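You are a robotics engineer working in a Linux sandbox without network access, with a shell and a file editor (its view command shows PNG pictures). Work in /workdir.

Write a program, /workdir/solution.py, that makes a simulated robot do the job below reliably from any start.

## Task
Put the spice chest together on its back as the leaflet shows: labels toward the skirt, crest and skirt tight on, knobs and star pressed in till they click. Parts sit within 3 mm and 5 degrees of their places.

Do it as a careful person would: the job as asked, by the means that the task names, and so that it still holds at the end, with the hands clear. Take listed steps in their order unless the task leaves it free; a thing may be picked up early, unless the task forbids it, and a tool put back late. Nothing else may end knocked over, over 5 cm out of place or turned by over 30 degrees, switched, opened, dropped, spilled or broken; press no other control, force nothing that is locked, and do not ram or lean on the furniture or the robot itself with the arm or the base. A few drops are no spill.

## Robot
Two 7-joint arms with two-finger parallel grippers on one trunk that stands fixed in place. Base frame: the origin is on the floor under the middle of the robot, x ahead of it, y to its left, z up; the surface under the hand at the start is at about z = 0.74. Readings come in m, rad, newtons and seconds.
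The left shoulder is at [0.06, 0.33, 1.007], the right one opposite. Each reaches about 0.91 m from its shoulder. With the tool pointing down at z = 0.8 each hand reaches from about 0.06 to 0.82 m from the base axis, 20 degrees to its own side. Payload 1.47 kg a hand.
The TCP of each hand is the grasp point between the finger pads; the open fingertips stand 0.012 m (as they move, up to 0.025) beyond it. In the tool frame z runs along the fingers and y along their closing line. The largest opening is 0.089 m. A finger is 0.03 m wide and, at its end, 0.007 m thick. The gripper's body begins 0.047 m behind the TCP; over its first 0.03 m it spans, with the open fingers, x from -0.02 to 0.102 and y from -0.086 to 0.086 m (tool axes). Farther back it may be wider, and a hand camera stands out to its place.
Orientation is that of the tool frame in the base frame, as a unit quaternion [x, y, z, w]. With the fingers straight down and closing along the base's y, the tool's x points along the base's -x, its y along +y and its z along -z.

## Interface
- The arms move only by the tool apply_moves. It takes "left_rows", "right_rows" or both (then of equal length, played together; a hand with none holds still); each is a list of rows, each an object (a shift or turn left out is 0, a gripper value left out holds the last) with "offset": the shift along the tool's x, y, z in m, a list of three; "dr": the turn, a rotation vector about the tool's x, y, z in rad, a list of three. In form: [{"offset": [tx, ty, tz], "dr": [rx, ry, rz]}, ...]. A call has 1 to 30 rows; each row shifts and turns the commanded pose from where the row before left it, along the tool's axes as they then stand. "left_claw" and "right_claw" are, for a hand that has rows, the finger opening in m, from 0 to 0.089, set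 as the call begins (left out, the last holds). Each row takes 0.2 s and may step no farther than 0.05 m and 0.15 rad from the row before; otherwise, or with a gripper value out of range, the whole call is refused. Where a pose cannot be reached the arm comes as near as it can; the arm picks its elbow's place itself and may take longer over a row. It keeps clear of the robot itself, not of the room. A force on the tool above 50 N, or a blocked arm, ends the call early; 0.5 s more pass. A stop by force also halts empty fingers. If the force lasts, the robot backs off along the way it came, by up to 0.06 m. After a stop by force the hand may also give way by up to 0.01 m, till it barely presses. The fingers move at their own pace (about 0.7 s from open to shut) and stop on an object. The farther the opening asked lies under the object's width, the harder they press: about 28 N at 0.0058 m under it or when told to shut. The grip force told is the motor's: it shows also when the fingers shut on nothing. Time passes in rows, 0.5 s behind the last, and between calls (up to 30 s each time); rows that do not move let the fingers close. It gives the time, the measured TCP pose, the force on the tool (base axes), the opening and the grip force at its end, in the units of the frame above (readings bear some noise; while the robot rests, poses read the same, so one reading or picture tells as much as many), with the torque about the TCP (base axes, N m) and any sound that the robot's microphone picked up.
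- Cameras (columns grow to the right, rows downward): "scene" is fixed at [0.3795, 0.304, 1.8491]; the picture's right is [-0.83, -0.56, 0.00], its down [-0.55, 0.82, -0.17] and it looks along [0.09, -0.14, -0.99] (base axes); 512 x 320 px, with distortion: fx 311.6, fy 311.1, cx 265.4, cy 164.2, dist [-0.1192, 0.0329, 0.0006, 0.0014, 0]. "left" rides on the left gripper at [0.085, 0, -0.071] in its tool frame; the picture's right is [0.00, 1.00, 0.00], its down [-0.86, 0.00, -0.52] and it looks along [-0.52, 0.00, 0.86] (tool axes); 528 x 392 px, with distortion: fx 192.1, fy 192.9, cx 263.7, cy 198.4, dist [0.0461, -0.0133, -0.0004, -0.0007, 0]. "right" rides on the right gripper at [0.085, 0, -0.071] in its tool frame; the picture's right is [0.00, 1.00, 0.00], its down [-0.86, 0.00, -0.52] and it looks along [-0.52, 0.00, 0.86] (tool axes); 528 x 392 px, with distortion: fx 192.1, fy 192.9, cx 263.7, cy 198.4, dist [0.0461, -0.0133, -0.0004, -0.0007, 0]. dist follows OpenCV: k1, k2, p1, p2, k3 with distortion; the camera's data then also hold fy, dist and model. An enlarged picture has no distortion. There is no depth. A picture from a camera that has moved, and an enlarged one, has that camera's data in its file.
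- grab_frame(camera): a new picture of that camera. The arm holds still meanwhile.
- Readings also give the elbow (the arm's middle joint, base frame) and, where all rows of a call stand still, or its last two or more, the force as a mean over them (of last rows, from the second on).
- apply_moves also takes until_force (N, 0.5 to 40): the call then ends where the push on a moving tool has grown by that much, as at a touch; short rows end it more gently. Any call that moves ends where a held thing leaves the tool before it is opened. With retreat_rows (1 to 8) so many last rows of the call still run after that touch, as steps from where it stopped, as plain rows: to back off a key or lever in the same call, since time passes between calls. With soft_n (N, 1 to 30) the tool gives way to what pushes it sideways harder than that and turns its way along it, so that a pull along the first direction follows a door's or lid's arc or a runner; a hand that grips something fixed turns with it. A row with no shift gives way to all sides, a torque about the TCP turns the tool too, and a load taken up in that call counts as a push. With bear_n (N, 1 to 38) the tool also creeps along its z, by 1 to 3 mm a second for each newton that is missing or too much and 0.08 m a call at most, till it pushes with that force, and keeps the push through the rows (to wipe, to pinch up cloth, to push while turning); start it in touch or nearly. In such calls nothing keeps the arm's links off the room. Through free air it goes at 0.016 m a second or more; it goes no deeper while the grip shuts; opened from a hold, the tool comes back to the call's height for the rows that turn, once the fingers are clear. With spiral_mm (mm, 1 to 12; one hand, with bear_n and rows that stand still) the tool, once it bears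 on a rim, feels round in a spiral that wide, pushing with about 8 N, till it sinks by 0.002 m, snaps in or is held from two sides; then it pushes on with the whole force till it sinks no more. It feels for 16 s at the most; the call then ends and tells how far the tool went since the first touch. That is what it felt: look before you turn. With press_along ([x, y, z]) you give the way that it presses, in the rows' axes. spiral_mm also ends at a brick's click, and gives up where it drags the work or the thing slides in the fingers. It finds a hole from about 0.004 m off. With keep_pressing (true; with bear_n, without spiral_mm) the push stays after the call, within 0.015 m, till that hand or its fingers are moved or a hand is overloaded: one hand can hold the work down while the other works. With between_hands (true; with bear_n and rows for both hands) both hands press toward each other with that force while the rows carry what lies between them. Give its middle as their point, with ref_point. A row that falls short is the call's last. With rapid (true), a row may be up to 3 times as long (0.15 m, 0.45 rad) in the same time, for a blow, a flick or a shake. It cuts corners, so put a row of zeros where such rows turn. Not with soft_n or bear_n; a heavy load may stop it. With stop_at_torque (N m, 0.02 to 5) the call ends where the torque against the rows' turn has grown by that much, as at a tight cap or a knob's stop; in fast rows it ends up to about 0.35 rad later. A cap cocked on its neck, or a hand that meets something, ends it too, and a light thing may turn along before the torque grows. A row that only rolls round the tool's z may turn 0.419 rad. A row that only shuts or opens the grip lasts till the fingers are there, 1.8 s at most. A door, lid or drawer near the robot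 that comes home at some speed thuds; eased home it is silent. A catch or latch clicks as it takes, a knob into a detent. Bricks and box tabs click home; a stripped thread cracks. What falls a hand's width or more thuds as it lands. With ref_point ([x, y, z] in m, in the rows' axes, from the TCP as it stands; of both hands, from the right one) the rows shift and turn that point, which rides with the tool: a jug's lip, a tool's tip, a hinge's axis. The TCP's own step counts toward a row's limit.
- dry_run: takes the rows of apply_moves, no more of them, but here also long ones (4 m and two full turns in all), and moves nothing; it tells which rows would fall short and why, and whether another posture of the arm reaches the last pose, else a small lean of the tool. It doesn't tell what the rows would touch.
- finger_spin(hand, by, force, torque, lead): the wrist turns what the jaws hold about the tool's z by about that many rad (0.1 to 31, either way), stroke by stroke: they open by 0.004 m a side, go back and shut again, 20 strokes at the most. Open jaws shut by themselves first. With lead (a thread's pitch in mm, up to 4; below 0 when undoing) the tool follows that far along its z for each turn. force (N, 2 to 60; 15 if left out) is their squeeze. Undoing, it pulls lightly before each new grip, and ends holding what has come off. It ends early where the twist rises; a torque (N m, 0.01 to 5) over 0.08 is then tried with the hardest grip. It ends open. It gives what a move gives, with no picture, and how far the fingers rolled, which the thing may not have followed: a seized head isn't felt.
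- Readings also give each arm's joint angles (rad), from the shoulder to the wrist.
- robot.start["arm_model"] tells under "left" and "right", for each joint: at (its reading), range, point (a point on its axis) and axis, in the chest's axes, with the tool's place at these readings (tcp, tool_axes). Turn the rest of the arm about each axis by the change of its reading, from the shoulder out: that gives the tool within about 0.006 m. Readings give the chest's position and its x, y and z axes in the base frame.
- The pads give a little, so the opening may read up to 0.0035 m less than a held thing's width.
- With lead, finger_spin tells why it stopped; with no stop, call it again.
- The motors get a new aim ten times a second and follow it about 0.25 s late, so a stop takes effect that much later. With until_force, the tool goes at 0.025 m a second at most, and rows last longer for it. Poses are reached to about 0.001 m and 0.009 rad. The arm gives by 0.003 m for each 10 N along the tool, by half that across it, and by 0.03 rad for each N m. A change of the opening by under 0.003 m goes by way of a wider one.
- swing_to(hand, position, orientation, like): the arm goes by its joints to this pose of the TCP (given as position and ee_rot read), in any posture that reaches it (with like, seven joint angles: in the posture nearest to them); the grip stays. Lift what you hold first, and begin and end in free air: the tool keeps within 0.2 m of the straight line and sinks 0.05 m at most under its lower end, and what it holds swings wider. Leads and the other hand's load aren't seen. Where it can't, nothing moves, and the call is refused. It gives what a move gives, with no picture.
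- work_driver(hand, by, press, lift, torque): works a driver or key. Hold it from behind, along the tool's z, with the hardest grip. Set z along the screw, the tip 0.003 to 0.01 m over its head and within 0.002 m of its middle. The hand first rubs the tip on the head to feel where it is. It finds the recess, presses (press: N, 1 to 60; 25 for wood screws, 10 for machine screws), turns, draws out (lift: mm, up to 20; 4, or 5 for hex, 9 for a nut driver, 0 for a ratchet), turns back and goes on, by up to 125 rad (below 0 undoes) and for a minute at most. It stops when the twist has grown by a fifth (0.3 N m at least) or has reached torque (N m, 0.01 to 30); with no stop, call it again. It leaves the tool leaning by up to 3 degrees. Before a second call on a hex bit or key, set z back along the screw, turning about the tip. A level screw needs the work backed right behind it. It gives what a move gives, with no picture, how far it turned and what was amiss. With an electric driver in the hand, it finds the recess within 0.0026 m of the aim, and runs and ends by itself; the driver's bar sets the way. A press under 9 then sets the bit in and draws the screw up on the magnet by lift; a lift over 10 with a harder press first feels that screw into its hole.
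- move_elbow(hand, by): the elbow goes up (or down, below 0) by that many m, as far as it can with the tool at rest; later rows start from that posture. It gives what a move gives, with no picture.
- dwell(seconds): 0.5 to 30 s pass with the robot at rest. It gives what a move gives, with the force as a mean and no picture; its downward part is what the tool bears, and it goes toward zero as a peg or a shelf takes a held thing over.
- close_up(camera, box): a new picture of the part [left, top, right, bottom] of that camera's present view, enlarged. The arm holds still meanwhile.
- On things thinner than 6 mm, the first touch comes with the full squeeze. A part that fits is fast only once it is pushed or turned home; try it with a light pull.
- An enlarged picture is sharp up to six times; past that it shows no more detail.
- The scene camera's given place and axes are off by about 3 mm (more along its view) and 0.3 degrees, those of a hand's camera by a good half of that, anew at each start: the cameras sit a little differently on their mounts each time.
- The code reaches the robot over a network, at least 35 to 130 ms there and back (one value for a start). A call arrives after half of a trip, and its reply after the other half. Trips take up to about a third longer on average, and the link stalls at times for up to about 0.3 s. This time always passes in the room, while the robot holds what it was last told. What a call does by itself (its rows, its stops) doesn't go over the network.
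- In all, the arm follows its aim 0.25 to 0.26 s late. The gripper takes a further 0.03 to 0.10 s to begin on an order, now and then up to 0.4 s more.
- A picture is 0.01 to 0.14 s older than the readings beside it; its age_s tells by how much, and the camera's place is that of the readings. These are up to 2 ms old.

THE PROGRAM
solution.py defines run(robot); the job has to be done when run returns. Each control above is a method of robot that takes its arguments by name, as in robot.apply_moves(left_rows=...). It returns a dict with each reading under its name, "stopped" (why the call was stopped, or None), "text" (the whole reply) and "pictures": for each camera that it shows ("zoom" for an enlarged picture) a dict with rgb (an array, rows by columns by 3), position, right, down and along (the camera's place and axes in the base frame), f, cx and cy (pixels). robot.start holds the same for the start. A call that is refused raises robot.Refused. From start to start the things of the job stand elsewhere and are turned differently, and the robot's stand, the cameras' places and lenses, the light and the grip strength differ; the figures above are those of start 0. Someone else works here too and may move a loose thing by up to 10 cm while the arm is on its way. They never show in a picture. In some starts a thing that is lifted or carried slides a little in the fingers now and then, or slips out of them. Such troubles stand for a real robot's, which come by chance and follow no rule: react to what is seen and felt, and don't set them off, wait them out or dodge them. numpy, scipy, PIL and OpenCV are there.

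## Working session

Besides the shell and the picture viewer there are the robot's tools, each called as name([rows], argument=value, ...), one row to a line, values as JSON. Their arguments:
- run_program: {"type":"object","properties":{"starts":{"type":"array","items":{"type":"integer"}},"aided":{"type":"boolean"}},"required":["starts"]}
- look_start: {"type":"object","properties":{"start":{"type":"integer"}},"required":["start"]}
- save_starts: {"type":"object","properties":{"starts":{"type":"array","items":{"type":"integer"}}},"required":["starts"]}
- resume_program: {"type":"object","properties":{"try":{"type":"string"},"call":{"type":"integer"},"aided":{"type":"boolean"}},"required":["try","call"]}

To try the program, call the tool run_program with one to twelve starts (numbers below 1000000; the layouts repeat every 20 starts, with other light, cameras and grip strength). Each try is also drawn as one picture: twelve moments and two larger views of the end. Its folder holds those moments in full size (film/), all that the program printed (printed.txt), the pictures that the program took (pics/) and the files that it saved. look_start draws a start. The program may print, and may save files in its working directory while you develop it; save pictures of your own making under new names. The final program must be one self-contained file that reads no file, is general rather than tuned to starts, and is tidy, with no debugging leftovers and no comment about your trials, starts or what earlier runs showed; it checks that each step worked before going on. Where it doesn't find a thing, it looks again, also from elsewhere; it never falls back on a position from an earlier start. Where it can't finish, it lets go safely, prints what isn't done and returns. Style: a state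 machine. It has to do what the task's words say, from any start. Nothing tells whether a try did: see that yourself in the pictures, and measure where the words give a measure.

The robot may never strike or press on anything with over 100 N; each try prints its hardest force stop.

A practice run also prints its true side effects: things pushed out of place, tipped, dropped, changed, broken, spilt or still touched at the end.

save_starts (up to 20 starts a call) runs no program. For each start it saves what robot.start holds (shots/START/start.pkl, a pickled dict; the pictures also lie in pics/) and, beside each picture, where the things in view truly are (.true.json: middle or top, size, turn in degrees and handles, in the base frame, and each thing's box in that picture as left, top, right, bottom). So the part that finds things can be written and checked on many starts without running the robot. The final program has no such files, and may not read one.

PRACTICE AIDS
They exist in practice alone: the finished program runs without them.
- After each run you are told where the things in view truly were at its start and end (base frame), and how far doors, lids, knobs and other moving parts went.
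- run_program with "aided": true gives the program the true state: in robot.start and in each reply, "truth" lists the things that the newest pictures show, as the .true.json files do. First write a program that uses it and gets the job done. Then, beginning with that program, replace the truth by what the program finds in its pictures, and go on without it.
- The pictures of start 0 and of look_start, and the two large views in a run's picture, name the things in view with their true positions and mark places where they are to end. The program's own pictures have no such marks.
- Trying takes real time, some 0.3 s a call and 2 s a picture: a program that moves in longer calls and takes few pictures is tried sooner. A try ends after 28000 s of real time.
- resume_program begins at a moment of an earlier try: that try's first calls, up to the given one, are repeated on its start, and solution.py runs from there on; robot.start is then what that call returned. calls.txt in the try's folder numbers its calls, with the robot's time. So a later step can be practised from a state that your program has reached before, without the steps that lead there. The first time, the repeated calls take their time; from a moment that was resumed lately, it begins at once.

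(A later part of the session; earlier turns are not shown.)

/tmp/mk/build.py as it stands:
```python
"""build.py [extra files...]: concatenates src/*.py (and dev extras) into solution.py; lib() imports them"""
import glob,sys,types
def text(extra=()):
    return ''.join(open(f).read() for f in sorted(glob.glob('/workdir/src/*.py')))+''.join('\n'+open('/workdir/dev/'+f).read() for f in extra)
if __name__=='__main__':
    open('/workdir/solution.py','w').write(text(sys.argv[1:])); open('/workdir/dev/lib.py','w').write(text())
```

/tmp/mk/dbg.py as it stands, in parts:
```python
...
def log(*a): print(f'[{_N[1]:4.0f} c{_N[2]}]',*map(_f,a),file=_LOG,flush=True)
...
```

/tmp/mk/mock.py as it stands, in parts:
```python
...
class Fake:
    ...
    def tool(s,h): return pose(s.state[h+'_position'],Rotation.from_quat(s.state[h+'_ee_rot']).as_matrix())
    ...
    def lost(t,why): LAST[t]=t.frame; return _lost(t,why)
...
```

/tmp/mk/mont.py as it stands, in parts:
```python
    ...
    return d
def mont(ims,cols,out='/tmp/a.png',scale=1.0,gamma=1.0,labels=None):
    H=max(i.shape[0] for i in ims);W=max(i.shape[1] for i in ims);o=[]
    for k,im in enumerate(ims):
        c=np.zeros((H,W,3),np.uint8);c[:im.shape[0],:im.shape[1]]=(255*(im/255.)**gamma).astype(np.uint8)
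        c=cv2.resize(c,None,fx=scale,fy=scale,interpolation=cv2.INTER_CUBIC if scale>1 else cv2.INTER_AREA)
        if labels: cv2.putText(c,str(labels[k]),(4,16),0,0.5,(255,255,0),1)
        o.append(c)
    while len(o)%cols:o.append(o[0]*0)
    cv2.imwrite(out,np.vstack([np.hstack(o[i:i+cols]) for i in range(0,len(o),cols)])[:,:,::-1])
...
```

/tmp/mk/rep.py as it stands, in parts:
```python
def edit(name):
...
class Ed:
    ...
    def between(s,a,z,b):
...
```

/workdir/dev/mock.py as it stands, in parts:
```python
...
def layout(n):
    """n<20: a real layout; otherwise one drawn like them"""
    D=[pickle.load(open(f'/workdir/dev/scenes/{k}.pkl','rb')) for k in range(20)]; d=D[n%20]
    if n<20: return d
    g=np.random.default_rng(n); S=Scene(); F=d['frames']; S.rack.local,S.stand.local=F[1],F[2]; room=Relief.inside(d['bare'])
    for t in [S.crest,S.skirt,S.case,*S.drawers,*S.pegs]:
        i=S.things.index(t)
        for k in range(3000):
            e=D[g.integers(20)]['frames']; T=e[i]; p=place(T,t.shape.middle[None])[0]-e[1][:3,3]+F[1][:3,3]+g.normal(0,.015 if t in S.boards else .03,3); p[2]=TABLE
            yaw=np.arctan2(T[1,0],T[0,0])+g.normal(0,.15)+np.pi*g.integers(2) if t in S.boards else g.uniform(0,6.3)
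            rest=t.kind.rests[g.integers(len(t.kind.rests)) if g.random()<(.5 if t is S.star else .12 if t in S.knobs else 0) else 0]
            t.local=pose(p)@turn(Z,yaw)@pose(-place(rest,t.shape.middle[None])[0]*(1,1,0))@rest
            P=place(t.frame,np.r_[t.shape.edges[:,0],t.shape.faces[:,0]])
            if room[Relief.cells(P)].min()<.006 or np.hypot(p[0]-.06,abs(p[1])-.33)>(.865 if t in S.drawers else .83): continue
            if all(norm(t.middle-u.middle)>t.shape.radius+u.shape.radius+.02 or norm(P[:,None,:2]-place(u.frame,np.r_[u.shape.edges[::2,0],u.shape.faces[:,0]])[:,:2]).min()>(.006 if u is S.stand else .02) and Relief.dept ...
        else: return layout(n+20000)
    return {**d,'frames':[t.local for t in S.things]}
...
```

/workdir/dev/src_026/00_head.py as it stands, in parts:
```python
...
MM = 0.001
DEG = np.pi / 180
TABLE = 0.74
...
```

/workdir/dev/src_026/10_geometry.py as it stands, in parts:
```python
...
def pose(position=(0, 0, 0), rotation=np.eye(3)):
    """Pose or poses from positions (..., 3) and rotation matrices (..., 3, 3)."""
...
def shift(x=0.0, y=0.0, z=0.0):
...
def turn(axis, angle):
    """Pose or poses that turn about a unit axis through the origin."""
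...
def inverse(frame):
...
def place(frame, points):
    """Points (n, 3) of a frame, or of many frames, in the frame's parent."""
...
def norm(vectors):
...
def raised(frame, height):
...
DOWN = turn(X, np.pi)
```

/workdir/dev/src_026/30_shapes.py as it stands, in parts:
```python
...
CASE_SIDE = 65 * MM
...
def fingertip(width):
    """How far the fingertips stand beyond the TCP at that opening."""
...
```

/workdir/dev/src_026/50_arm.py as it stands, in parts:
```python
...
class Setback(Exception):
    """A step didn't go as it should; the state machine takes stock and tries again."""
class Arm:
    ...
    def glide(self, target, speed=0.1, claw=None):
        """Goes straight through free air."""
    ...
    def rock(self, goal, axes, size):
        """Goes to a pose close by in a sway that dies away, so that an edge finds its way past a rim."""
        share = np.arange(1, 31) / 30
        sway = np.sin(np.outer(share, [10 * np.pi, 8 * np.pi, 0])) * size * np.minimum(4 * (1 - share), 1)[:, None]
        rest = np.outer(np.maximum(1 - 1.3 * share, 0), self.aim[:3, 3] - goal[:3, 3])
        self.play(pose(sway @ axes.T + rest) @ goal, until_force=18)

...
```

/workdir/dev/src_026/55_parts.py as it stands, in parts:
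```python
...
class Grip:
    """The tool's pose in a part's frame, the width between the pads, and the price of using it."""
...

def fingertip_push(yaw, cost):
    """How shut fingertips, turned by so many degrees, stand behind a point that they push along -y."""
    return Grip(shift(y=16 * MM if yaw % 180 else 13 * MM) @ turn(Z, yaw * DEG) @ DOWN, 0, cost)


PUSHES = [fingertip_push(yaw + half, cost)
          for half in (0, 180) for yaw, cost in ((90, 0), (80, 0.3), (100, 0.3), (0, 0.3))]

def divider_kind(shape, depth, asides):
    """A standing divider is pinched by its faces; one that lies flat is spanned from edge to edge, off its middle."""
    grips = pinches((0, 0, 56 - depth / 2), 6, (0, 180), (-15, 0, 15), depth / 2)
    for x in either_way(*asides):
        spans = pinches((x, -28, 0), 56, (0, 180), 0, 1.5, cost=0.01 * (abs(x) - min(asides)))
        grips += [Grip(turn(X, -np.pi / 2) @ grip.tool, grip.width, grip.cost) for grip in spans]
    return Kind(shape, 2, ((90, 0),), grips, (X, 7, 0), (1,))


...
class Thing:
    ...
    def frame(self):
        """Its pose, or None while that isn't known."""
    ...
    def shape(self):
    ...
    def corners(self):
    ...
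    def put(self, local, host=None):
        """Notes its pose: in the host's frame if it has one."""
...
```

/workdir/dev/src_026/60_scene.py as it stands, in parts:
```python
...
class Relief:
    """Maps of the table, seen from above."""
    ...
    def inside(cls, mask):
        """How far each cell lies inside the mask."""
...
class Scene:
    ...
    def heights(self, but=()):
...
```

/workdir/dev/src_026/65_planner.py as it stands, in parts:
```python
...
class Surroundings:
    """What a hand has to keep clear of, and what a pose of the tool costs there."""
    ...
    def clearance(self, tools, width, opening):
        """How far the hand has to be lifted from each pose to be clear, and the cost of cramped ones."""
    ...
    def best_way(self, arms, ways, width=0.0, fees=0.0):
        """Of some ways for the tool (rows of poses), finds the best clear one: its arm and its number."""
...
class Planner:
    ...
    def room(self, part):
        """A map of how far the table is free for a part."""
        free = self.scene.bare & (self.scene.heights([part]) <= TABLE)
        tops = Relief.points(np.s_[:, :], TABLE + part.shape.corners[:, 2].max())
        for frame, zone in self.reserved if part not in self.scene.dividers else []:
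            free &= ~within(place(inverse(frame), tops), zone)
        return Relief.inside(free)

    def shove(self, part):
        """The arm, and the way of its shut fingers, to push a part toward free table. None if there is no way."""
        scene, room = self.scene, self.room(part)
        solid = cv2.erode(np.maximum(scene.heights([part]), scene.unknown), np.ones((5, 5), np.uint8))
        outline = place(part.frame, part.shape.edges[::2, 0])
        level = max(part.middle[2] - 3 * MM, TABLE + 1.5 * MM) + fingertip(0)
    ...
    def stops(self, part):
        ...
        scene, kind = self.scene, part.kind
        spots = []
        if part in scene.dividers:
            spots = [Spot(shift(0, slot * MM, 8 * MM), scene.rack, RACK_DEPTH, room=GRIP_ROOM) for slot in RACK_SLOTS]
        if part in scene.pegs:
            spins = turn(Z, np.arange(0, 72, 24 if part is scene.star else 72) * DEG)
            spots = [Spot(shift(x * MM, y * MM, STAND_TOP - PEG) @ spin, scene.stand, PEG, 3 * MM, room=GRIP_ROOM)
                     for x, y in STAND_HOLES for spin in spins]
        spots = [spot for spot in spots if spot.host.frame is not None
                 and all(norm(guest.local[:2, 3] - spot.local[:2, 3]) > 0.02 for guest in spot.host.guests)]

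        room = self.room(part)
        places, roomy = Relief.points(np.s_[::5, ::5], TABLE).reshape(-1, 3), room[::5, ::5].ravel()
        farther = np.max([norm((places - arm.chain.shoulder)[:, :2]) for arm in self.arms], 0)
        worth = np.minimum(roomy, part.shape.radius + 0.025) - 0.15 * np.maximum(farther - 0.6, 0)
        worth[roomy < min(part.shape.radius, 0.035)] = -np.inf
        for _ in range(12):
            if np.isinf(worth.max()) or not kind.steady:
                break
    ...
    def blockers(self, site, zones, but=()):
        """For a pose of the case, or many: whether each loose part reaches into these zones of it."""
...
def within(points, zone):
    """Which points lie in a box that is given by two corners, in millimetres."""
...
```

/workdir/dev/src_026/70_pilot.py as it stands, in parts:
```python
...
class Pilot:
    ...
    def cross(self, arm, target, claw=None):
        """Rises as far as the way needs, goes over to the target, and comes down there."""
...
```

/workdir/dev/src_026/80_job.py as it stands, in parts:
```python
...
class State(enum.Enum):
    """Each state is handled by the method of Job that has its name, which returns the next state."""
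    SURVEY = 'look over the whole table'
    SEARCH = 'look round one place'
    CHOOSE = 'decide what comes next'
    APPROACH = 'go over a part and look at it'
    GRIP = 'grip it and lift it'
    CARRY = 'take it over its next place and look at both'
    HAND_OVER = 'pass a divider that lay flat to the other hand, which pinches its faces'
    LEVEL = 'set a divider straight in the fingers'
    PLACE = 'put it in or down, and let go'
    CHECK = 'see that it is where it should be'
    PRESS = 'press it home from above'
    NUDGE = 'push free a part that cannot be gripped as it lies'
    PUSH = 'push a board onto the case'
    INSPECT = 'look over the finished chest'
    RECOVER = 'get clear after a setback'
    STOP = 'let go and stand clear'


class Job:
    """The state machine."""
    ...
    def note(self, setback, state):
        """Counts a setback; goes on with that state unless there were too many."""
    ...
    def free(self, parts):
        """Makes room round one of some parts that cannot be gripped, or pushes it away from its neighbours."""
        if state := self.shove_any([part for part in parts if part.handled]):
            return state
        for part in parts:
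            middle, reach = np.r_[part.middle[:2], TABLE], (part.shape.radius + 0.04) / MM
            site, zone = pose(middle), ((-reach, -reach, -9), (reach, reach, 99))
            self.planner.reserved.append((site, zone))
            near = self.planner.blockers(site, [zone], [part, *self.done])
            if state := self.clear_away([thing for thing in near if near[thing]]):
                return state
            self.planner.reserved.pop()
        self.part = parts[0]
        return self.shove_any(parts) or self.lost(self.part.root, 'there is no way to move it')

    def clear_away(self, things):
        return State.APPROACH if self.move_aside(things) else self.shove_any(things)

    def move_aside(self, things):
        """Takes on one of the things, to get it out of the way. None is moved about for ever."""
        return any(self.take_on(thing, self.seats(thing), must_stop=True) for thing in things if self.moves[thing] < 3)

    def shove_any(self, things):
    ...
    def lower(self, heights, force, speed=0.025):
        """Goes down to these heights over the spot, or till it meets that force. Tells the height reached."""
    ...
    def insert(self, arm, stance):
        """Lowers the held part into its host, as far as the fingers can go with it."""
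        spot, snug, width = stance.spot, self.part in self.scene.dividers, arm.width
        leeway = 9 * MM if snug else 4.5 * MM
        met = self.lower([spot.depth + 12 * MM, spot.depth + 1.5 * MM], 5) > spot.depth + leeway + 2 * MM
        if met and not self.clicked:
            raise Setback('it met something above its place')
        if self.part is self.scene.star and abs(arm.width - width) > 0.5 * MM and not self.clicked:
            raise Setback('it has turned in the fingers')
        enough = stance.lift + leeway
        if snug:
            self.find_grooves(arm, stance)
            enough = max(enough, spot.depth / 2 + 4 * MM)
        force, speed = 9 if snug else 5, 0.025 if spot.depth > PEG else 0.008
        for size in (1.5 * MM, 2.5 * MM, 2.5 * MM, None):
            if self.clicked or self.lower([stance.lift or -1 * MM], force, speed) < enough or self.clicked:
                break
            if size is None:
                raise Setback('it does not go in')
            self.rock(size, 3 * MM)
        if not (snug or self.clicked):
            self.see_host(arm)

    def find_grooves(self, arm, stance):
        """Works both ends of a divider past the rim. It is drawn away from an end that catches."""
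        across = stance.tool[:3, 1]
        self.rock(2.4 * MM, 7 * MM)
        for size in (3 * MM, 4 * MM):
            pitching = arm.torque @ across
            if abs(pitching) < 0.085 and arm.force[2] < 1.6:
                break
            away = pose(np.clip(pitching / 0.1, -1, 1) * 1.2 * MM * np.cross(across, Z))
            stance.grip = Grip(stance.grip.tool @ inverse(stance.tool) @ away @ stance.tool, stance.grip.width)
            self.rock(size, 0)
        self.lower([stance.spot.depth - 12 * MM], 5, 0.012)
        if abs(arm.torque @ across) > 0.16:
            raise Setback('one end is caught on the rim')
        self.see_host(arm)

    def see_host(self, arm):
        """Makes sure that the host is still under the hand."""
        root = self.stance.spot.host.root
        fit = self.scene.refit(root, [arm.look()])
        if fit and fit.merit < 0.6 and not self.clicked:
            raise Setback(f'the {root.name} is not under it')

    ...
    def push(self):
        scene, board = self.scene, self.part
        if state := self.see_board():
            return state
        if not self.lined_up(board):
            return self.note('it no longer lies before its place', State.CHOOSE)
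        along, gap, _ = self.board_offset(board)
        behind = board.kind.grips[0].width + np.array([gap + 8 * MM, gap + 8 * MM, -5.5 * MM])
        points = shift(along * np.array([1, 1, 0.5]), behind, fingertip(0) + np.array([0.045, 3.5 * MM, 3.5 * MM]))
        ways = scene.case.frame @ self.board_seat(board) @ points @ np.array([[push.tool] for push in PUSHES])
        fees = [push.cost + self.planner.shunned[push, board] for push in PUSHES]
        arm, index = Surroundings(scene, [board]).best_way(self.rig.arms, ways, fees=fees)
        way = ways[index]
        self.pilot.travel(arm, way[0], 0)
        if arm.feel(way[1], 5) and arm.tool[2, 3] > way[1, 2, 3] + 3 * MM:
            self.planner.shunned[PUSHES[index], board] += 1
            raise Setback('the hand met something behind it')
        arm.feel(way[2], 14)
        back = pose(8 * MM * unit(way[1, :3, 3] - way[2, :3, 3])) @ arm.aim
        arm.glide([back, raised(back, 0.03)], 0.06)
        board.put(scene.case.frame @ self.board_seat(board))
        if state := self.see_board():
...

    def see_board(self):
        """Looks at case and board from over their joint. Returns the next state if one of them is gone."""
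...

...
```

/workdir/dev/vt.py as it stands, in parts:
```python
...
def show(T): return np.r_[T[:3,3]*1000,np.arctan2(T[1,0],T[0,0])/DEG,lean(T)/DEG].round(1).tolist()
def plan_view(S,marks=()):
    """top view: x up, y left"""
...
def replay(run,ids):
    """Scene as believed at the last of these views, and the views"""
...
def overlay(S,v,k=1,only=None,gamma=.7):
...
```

```bash
cd /workdir/dev; cat > /tmp/p.py <<'EOF'
import sys; sys.path.insert(0,'/workdir/dev')
from vt import *
S,V=replay('026_start168',[64])
board=S.skirt
seat=S.case.frame@turn(Z,np.pi)@shift(y=CASE_SIDE)
for gap in (.049,.043,.04,.03,0):
    along=0
    behind = board.kind.grips[0].width + np.array([gap + 8 * MM, gap + 8 * MM, -5.5 * MM])
    points = shift(along * np.array([1, 1, 0.5]), behind, fingertip(0) + np.array([0.045, 3.5 * MM, 3.5 * MM]))
    ways = seat @ points @ np.array([[push.tool] for push in PUSHES])
    sur=Surroundings(S,[board]); lift,cr=sur.clearance(ways,0,0)
    print(gap,(lift*1000).round(0).tolist())
for t in S.things:
    if t.frame is not None and t.frame[1,3]<0: print(t.name,show(t.frame))
cv2.imwrite('/tmp/a.png',np.hstack([plan_view(S)[:392],overlay(S,V[0])])[...,::-1])
EOF
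python /tmp/p.py; grep -n -E "PLACE (knob|star|crest)" ../runs/026_start168/log.txt | cut -c1-160
```

```text
0.049 [[0.0, 17.0, 0.0], [0.0, 17.0, 0.0], [0.0, 17.0, 0.0], [0.0, 0.0, 2.0], [0.0, 17.0, 0.0], [0.0, 17.0, 0.0], [0.0, 17.0, 0.0], [0.0, 0.0, 2.0]]
0.043 [[0.0, 0.0, 0.0], [0.0, 0.0, 0.0], [0.0, 0.0, 0.0], [0.0, 0.0, 2.0], [0.0, 0.0, 0.0], [0.0, 0.0, 0.0], [0.0, 0.0, 0.0], [0.0, 0.0, 2.0]]
0.04 [[0.0, 0.0, 0.0], [0.0, 0.0, 0.0], [0.0, 0.0, 0.0], [0.0, 0.0, 2.0], [0.0, 0.0, 0.0], [0.0, 0.0, 0.0], [0.0, 0.0, 0.0], [0.0, 0.0, 2.0]]
0.03 [[0.0, 0.0, 0.0], [0.0, 0.0, 0.0], [0.0, 0.0, 0.0], [0.0, 0.0, 2.0], [0.0, 0.0, 0.0], [0.0, 0.0, 0.0], [0.0, 0.0, 0.0], [0.0, 0.0, 2.0]]
0 [[0.0, 0.0, 0.0], [0.0, 0.0, 0.0], [0.0, 0.0, 0.0], [0.0, 0.0, 2.0], [0.0, 0.0, 0.0], [0.0, 0.0, 0.0], [0.0, 0.0, 0.0], [0.0, 0.0, 2.0]]
peg board [538.9, -200.6, 740.1, -0.0, 0.0]
red drawer [693.9, -205.4, 740.2, -100.1, 0.0]
yellow drawer [694.3, -289.8, 740.3, 15.4, 0.0]
blue drawer [757.8, -22.1, 739.8, 13.9, 0.0]
cream drawer [783.1, -217.7, 740.1, 169.1, 0.0]
skirt [570.9, -17.2, 739.6, -179.2, 0.1]
star [464.7, -337.5, 740.1, 61.7, 0.0]
knob [538.9, -125.6, 750.1, 60.0, 0.0]
knob [455.7, -116.8, 768.0, -61.6, 180.0]
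knob [513.9, -192.6, 750.1, -30.0, 0.0]
knob [563.9, -192.6, 750.1, -30.0, 0.0]
knob [625.7, -280.3, 740.1, 20.0, 0.0]
knob [635.3, -135.5, 740.2, -2.8, 0.0]
13:[  74 c36] PLACE knob l tool (539.6 -125.7 786.2 60.1 2.0) lift 0.00 open 34.10 cost 20.01 peg board 
27:[ 102 c54] PLACE knob r tool (514.1 -191.8 786.4 -30.1 0.7) lift 0.00 open 34.10 cost 20.00 peg board 
41:[ 129 c72] PLACE knob l tool (560.3 -189.5 788.3 -29.9 14.3) lift 0.00 open 34.10 cost 20.02 peg board 
117:[ 284 c159] PLACE crest l tool (568.8 244.1 764.0 0.5 0.4) lift 0.00 open 63.00 cost 0.05 case GOALTraceback (most recent call last):
  File "/tmp/p.py", line 15, in <module>
    cv2.imwrite('/tmp/a.png',np.hstack([plan_view(S)[:392],overlay(S,V[0])])[...,::-1])
                             ~~~~~~~~~^^^^^^^^^^^^^^^^^^^^^^^^^^^^^^^^^^^^^^
    return _nx.concatenate(arrs, 1, dtype=dtype, casting=casting)
           ~~~~~~~~~~~~~~~^^^^^^^^^^^^^^^^^^^^^^^^^^^^^^^^^^^^^^^
ValueError: all the input array dimensions except for the concatenation axis must match exactly, but along dimension 0, the array at index 0 has size 392 and the array at index 1 has size 393
```

View /tmp/a.png

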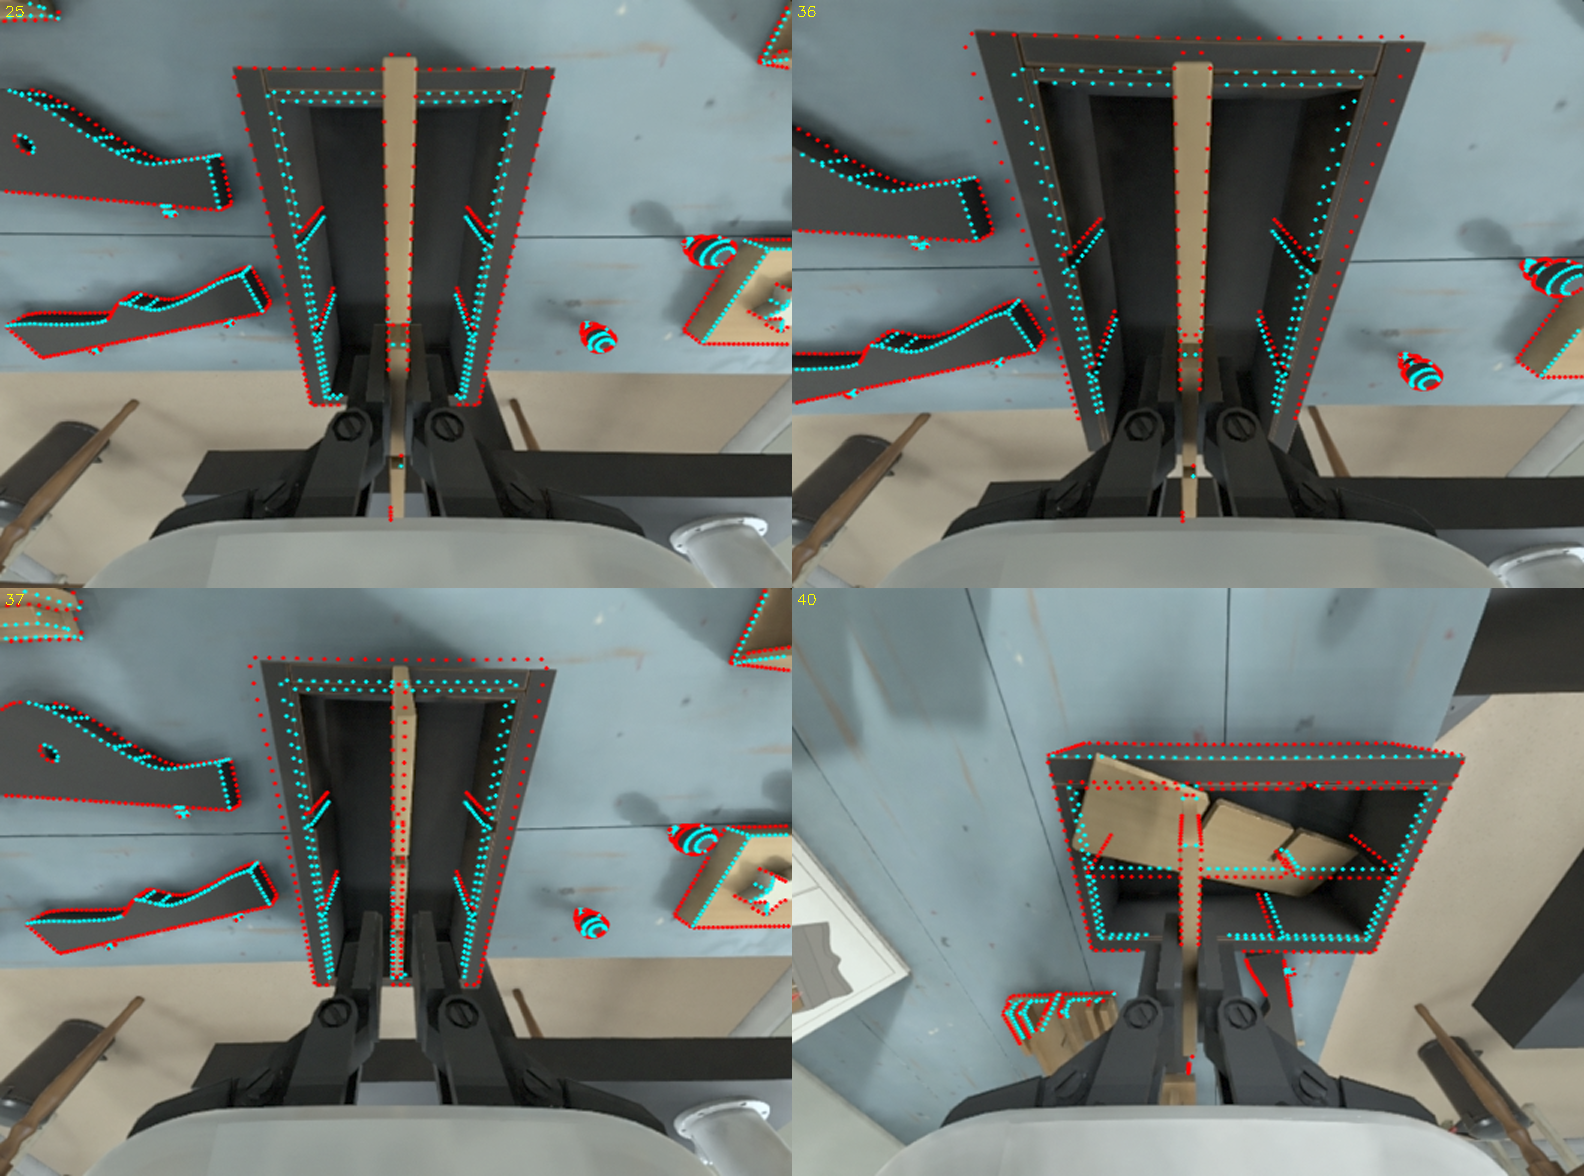

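```bash
cd /workdir; grep -n "def standing" -A5 src/60_scene.py; grep -n "handled" src/*.py; cat > /tmp/e.py <<'EOF'
import sys
sys.path.insert(0,'/workdir/dev')
from rep import edit
with edit('50') as r:
    r('''so that an edge finds its way past a rim."""
        share''','''so that an edge finds its way past a rim.

        The sway's size is one number, or one for each of the axes.
        """
        share''')
with edit('55') as r:
    r.between('def fingertip_push(yaw, cost):','def divider_kind','''def fingertip_push(yaw, lift, cost):
    """How shut fingertips, turned by so many degrees, stand behind a point that they push along -y."""
    return Grip(shift(0, 16 * MM if yaw % 180 else 13 * MM, lift * MM) @ turn(Z, yaw * DEG) @ DOWN, 0, cost)


PUSHES = [fingertip_push(yaw + half, lift, cost + 0.1 * lift) for half in (0, 180) for lift in (0, 4)
          for yaw, cost in ((90, 0), (80, 0.3), (100, 0.3), (0, 0.3))]


''')
with edit('65') as r:
    r('''        spots = [spot for spot in spots if spot.host.frame is not None
                 and all(''','''        spots = [spot for spot in spots if spot.host.frame is not None
                 and not self.is_reserved(part, place(spot.frame, part.shape.corners)).any()
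                 and all(''')
    r('''        free = self.scene.bare & (self.scene.heights([part]) <= TABLE)
        tops = Relief.points(np.s_[:, :], TABLE + part.shape.corners[:, 2].max())
        for frame, zone in self.reserved if part not in self.scene.dividers else []:
            free &= ~within(place(inverse(frame), tops), zone)
        return Relief.inside(free)
''','''        free = self.scene.bare & (self.scene.heights([part]) <= TABLE)
        tops = Relief.points(np.s_[:, :], TABLE + part.shape.corners[:, 2].max())
        return Relief.inside(free & ~self.is_reserved(part, tops))

    def is_reserved(self, part, points):
        """Which of the points a part must leave free while it waits."""
        reserved = np.zeros(points.shape[:-1], bool)
        for frame, zone in self.reserved if part not in self.scene.dividers else []:
            reserved |= within(place(inverse(frame), points), zone)
        return reserved
''')
with edit('80') as r:
    r('''    PUSH = 'push a board onto the case'
''','''    PUSH = 'push a board onto the case'
    CLEAR = 'make room for the hand behind a board'
''')
    r.between('''        for part in parts:
            middle, reach = ''','''    def clear_away''','''        for part in parts:
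            if state := self.clear_round(part):
                return state
        self.part = parts[0]
        return self.shove_any(parts) or self.lost(self.part.root, 'there is no way to move it')

    def clear_round(self, part):
        """Takes on the nearest neighbour of a part that can be moved away from it."""
        middle, reach = np.r_[part.middle[:2], TABLE], (part.shape.radius + 0.04) / MM
        site, zone = pose(middle), ((-reach, -reach, -9), (reach, reach, 99))
        self.planner.reserved.append((site, zone))
        near = [thing for thing, blocks in self.planner.blockers(site, [zone], [part, *self.done]).items() if blocks]
        state = self.clear_away(sorted(near, key=lambda thing: norm(thing.middle - middle)))
        if state is None:
            self.planner.reserved.pop()
        return state

''')
    r('''            enough = max(enough, spot.depth / 2 + 4 * MM)
''','''            enough = max(enough, spot.drop + 5 * MM, 0.4 * spot.depth)
''')
    r.between('''    def find_grooves''','''    def see_host''','''    def find_grooves(self, arm, stance):
        """Works both ends of a divider past the rim.

        If one end catches, the other tows the case along, so that the first only has to find its groove sideways.
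        """
        across, host = stance.tool[:3, 1], stance.spot.host
        self.rock(2.4 * MM, 7 * MM)
        for size in (2.5 * MM, 3.5 * MM, 3.5 * MM):
            pitching = arm.torque @ across
            if abs(pitching) > max(0.09, 0.025 * arm.force[2]):
                host.put(pose(np.sign(pitching) * 5 * MM * np.cross(across, Z)) @ host.frame)
                self.rock(size * Y, 0.7 * MM)
            elif arm.force[2] > 1.6:
                self.rock(size + 0.5 * MM, 0)
            else:
                break
        height = self.lower([stance.spot.depth - 12 * MM], 5, 0.012)
        if height > stance.spot.depth - 8.5 * MM or abs(arm.torque @ across) > 0.14:
            raise Setback('it is caught on the rim')
        self.see_host(arm)

''')
    r('''        arm, index = Surroundings(scene, [board]).best_way(self.rig.arms, ways, fees=fees)
''','''        try:
            arm, index = Surroundings(scene, [board]).best_way(self.rig.arms, ways, fees=fees)
        except Setback as setback:
            return self.note(setback, State.CLEAR)
''')
    r('''    def see_board(self):''','''    def clear(self):
        return self.clear_round(self.part) or State.SURVEY

    def see_board(self):''')
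EOF
python /tmp/e.py; grep -n "^X, Y\|^Y\b" src/*.py
cat > dev/x_div.py <<'EOF'
# ---- test: repeated insertions of the long divider with wrong aims
_place=Job.place; _T=[0]; _RNG=[None]
def _trial(self):
    st=self.stance; S=self.scene
    if not(self.part is S.long and st.spot.host is S.case): return _place(self)
    if _RNG[0] is None: _RNG[0]=np.random.default_rng(int(abs(S.case.frame[0,3])*1e7))
    _T[0]+=1
    if _T[0]>9 or _tm.time()-_T0>950: _NOW[0]='x'; log('END'); raise KeyboardInterrupt
    g=_RNG[0]; e=np.array([g.choice([-1,1])*g.uniform(1,3.5),g.uniform(-1.2,1.2),g.uniform(-.9,.9)])
    S.case.put(S.case.frame@shift(e[0]*MM,e[1]*MM)@turn(Z,e[2]*DEG)); _NOW[0]='place'
    log('TRIAL',e); arm=st.arm; self.rig.sounds.clear()
    try: self.insert(arm,st); log('RESULT ok',(arm.tool[2,3]-st.tool[2,3])*1000)
    except Setback as x: log('RESULT fail',x)
    arm.glide(raised(arm.aim,st.tool[2,3]+.085-arm.aim[2,3]),.05)
    self.crooked=True; self.must_stop=False
    return State.CARRY
Job.place=_trial
_r0=Job.run
def _r1(self):
    try: _r0(self)
    except KeyboardInterrupt: pass
Job.run=_r1
EOF
python dev/build.py dbg.py x_div.py tail.py; awk 'length>120' src/*.py; cd dev; sed -i 's/cv2.imwrite.*//' /tmp/p.py; python /tmp/p.py | head -2 | cut -c1-330; timeout 300 python mock.py 8:9:1 2>&1 | tail -3 | cut -c1-300
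```

```text
78:    def standing(self, but=()):
79-        """The things that stand by themselves at a known place."""
80-        return [thing for thing in self.things
81-                if thing.host is None and thing.frame is not None and not thing.held and thing not in but]
82-
83-    def patch(self, thing):
src/50_arm.py:46:            thing.held = thing.handled = True
src/55_parts.py:107:        self.held = self.handled = False
src/60_scene.py:225:        count, fallen = 2 * len(things) + 6, any(thing.handled for thing in things) and first not in self.knobs
src/60_scene.py:305:        self.hunt_lost(views, region, [thing for thing in self.things if not thing.handled])
src/60_scene.py:306:        fallen = [thing for thing in self.things if thing.handled and thing.frame is None]
src/80_job.py:11:    """Each state is handled by the method of Job that has its name, which returns the next state."""
src/80_job.py:135:        """The part that was last handled may be in its place after all."""
src/80_job.py:239:        parts = [part for part in parts if part.handled and on_the_case.get(part)] or parts
src/80_job.py:264:        if state := self.shove_any([part for part in parts if part.handled]):
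src/80_job.py:595:        self.part.handled = True
src/00_head.py:28:X, Y, Z = np.eye(3)
0.049 [[0.0, 17.0, 0.0], [0.0, 17.0, 0.0], [0.0, 17.0, 0.0], [0.0, 0.0, 2.0], [0.0, 13.0, 0.0], [0.0, 13.0, 0.0], [0.0, 13.0, 0.0], [0.0, 0.0, 0.0], [0.0, 17.0, 0.0], [0.0, 17.0, 0.0], [0.0, 17.0, 0.0], [0.0, 0.0, 2.0], [0.0, 13.0, 0.0], [0.0, 13.0, 0.0], [0.0, 13.0, 0.0], [0.0, 0.0, 0.0]]
0.043 [[0.0, 0.0, 0.0], [0.0, 0.0, 0.0], [0.0, 0.0, 0.0], [0.0, 0.0, 2.0], [0.0, 0.0, 0.0], [0.0, 0.0, 0.0], [0.0, 0.0, 0.0], [0.0, 0.0, 0.0], [0.0, 0.0, 0.0], [0.0, 0.0, 0.0], [0.0, 0.0, 0.0], [0.0, 0.0, 2.0], [0.0, 0.0, 0.0], [0.0, 0.0, 0.0], [0.0, 0.0, 0.0], [0.0, 0.0, 0.0]]
The spice chest is put together.
8 time 932 calls 415 pics 153 cpu {'CHOOSE': 17, 'APPROACH': 18, 'CARRY': 26, 'PLACE': 5, 'PUSH': 2}
   knob*:l <15>knob*:l15 case:l <16/1.0>long:l15 short:l^23 short:l^23 skirt*:l crest:l knob*:r skirt:l green:l^8 <15>brown:l15^23 <30>blue:r30^14 <15>red:r15^11 <15>cream*:r15 cream:l^8 <30>yellow:r30^26 <30>star:l30^4 knob:l <15>knob*:l28^0 <2>knob*:l63 <27>knob:l45^2 <15>knob:r15 <15>knob:l15 <15
```

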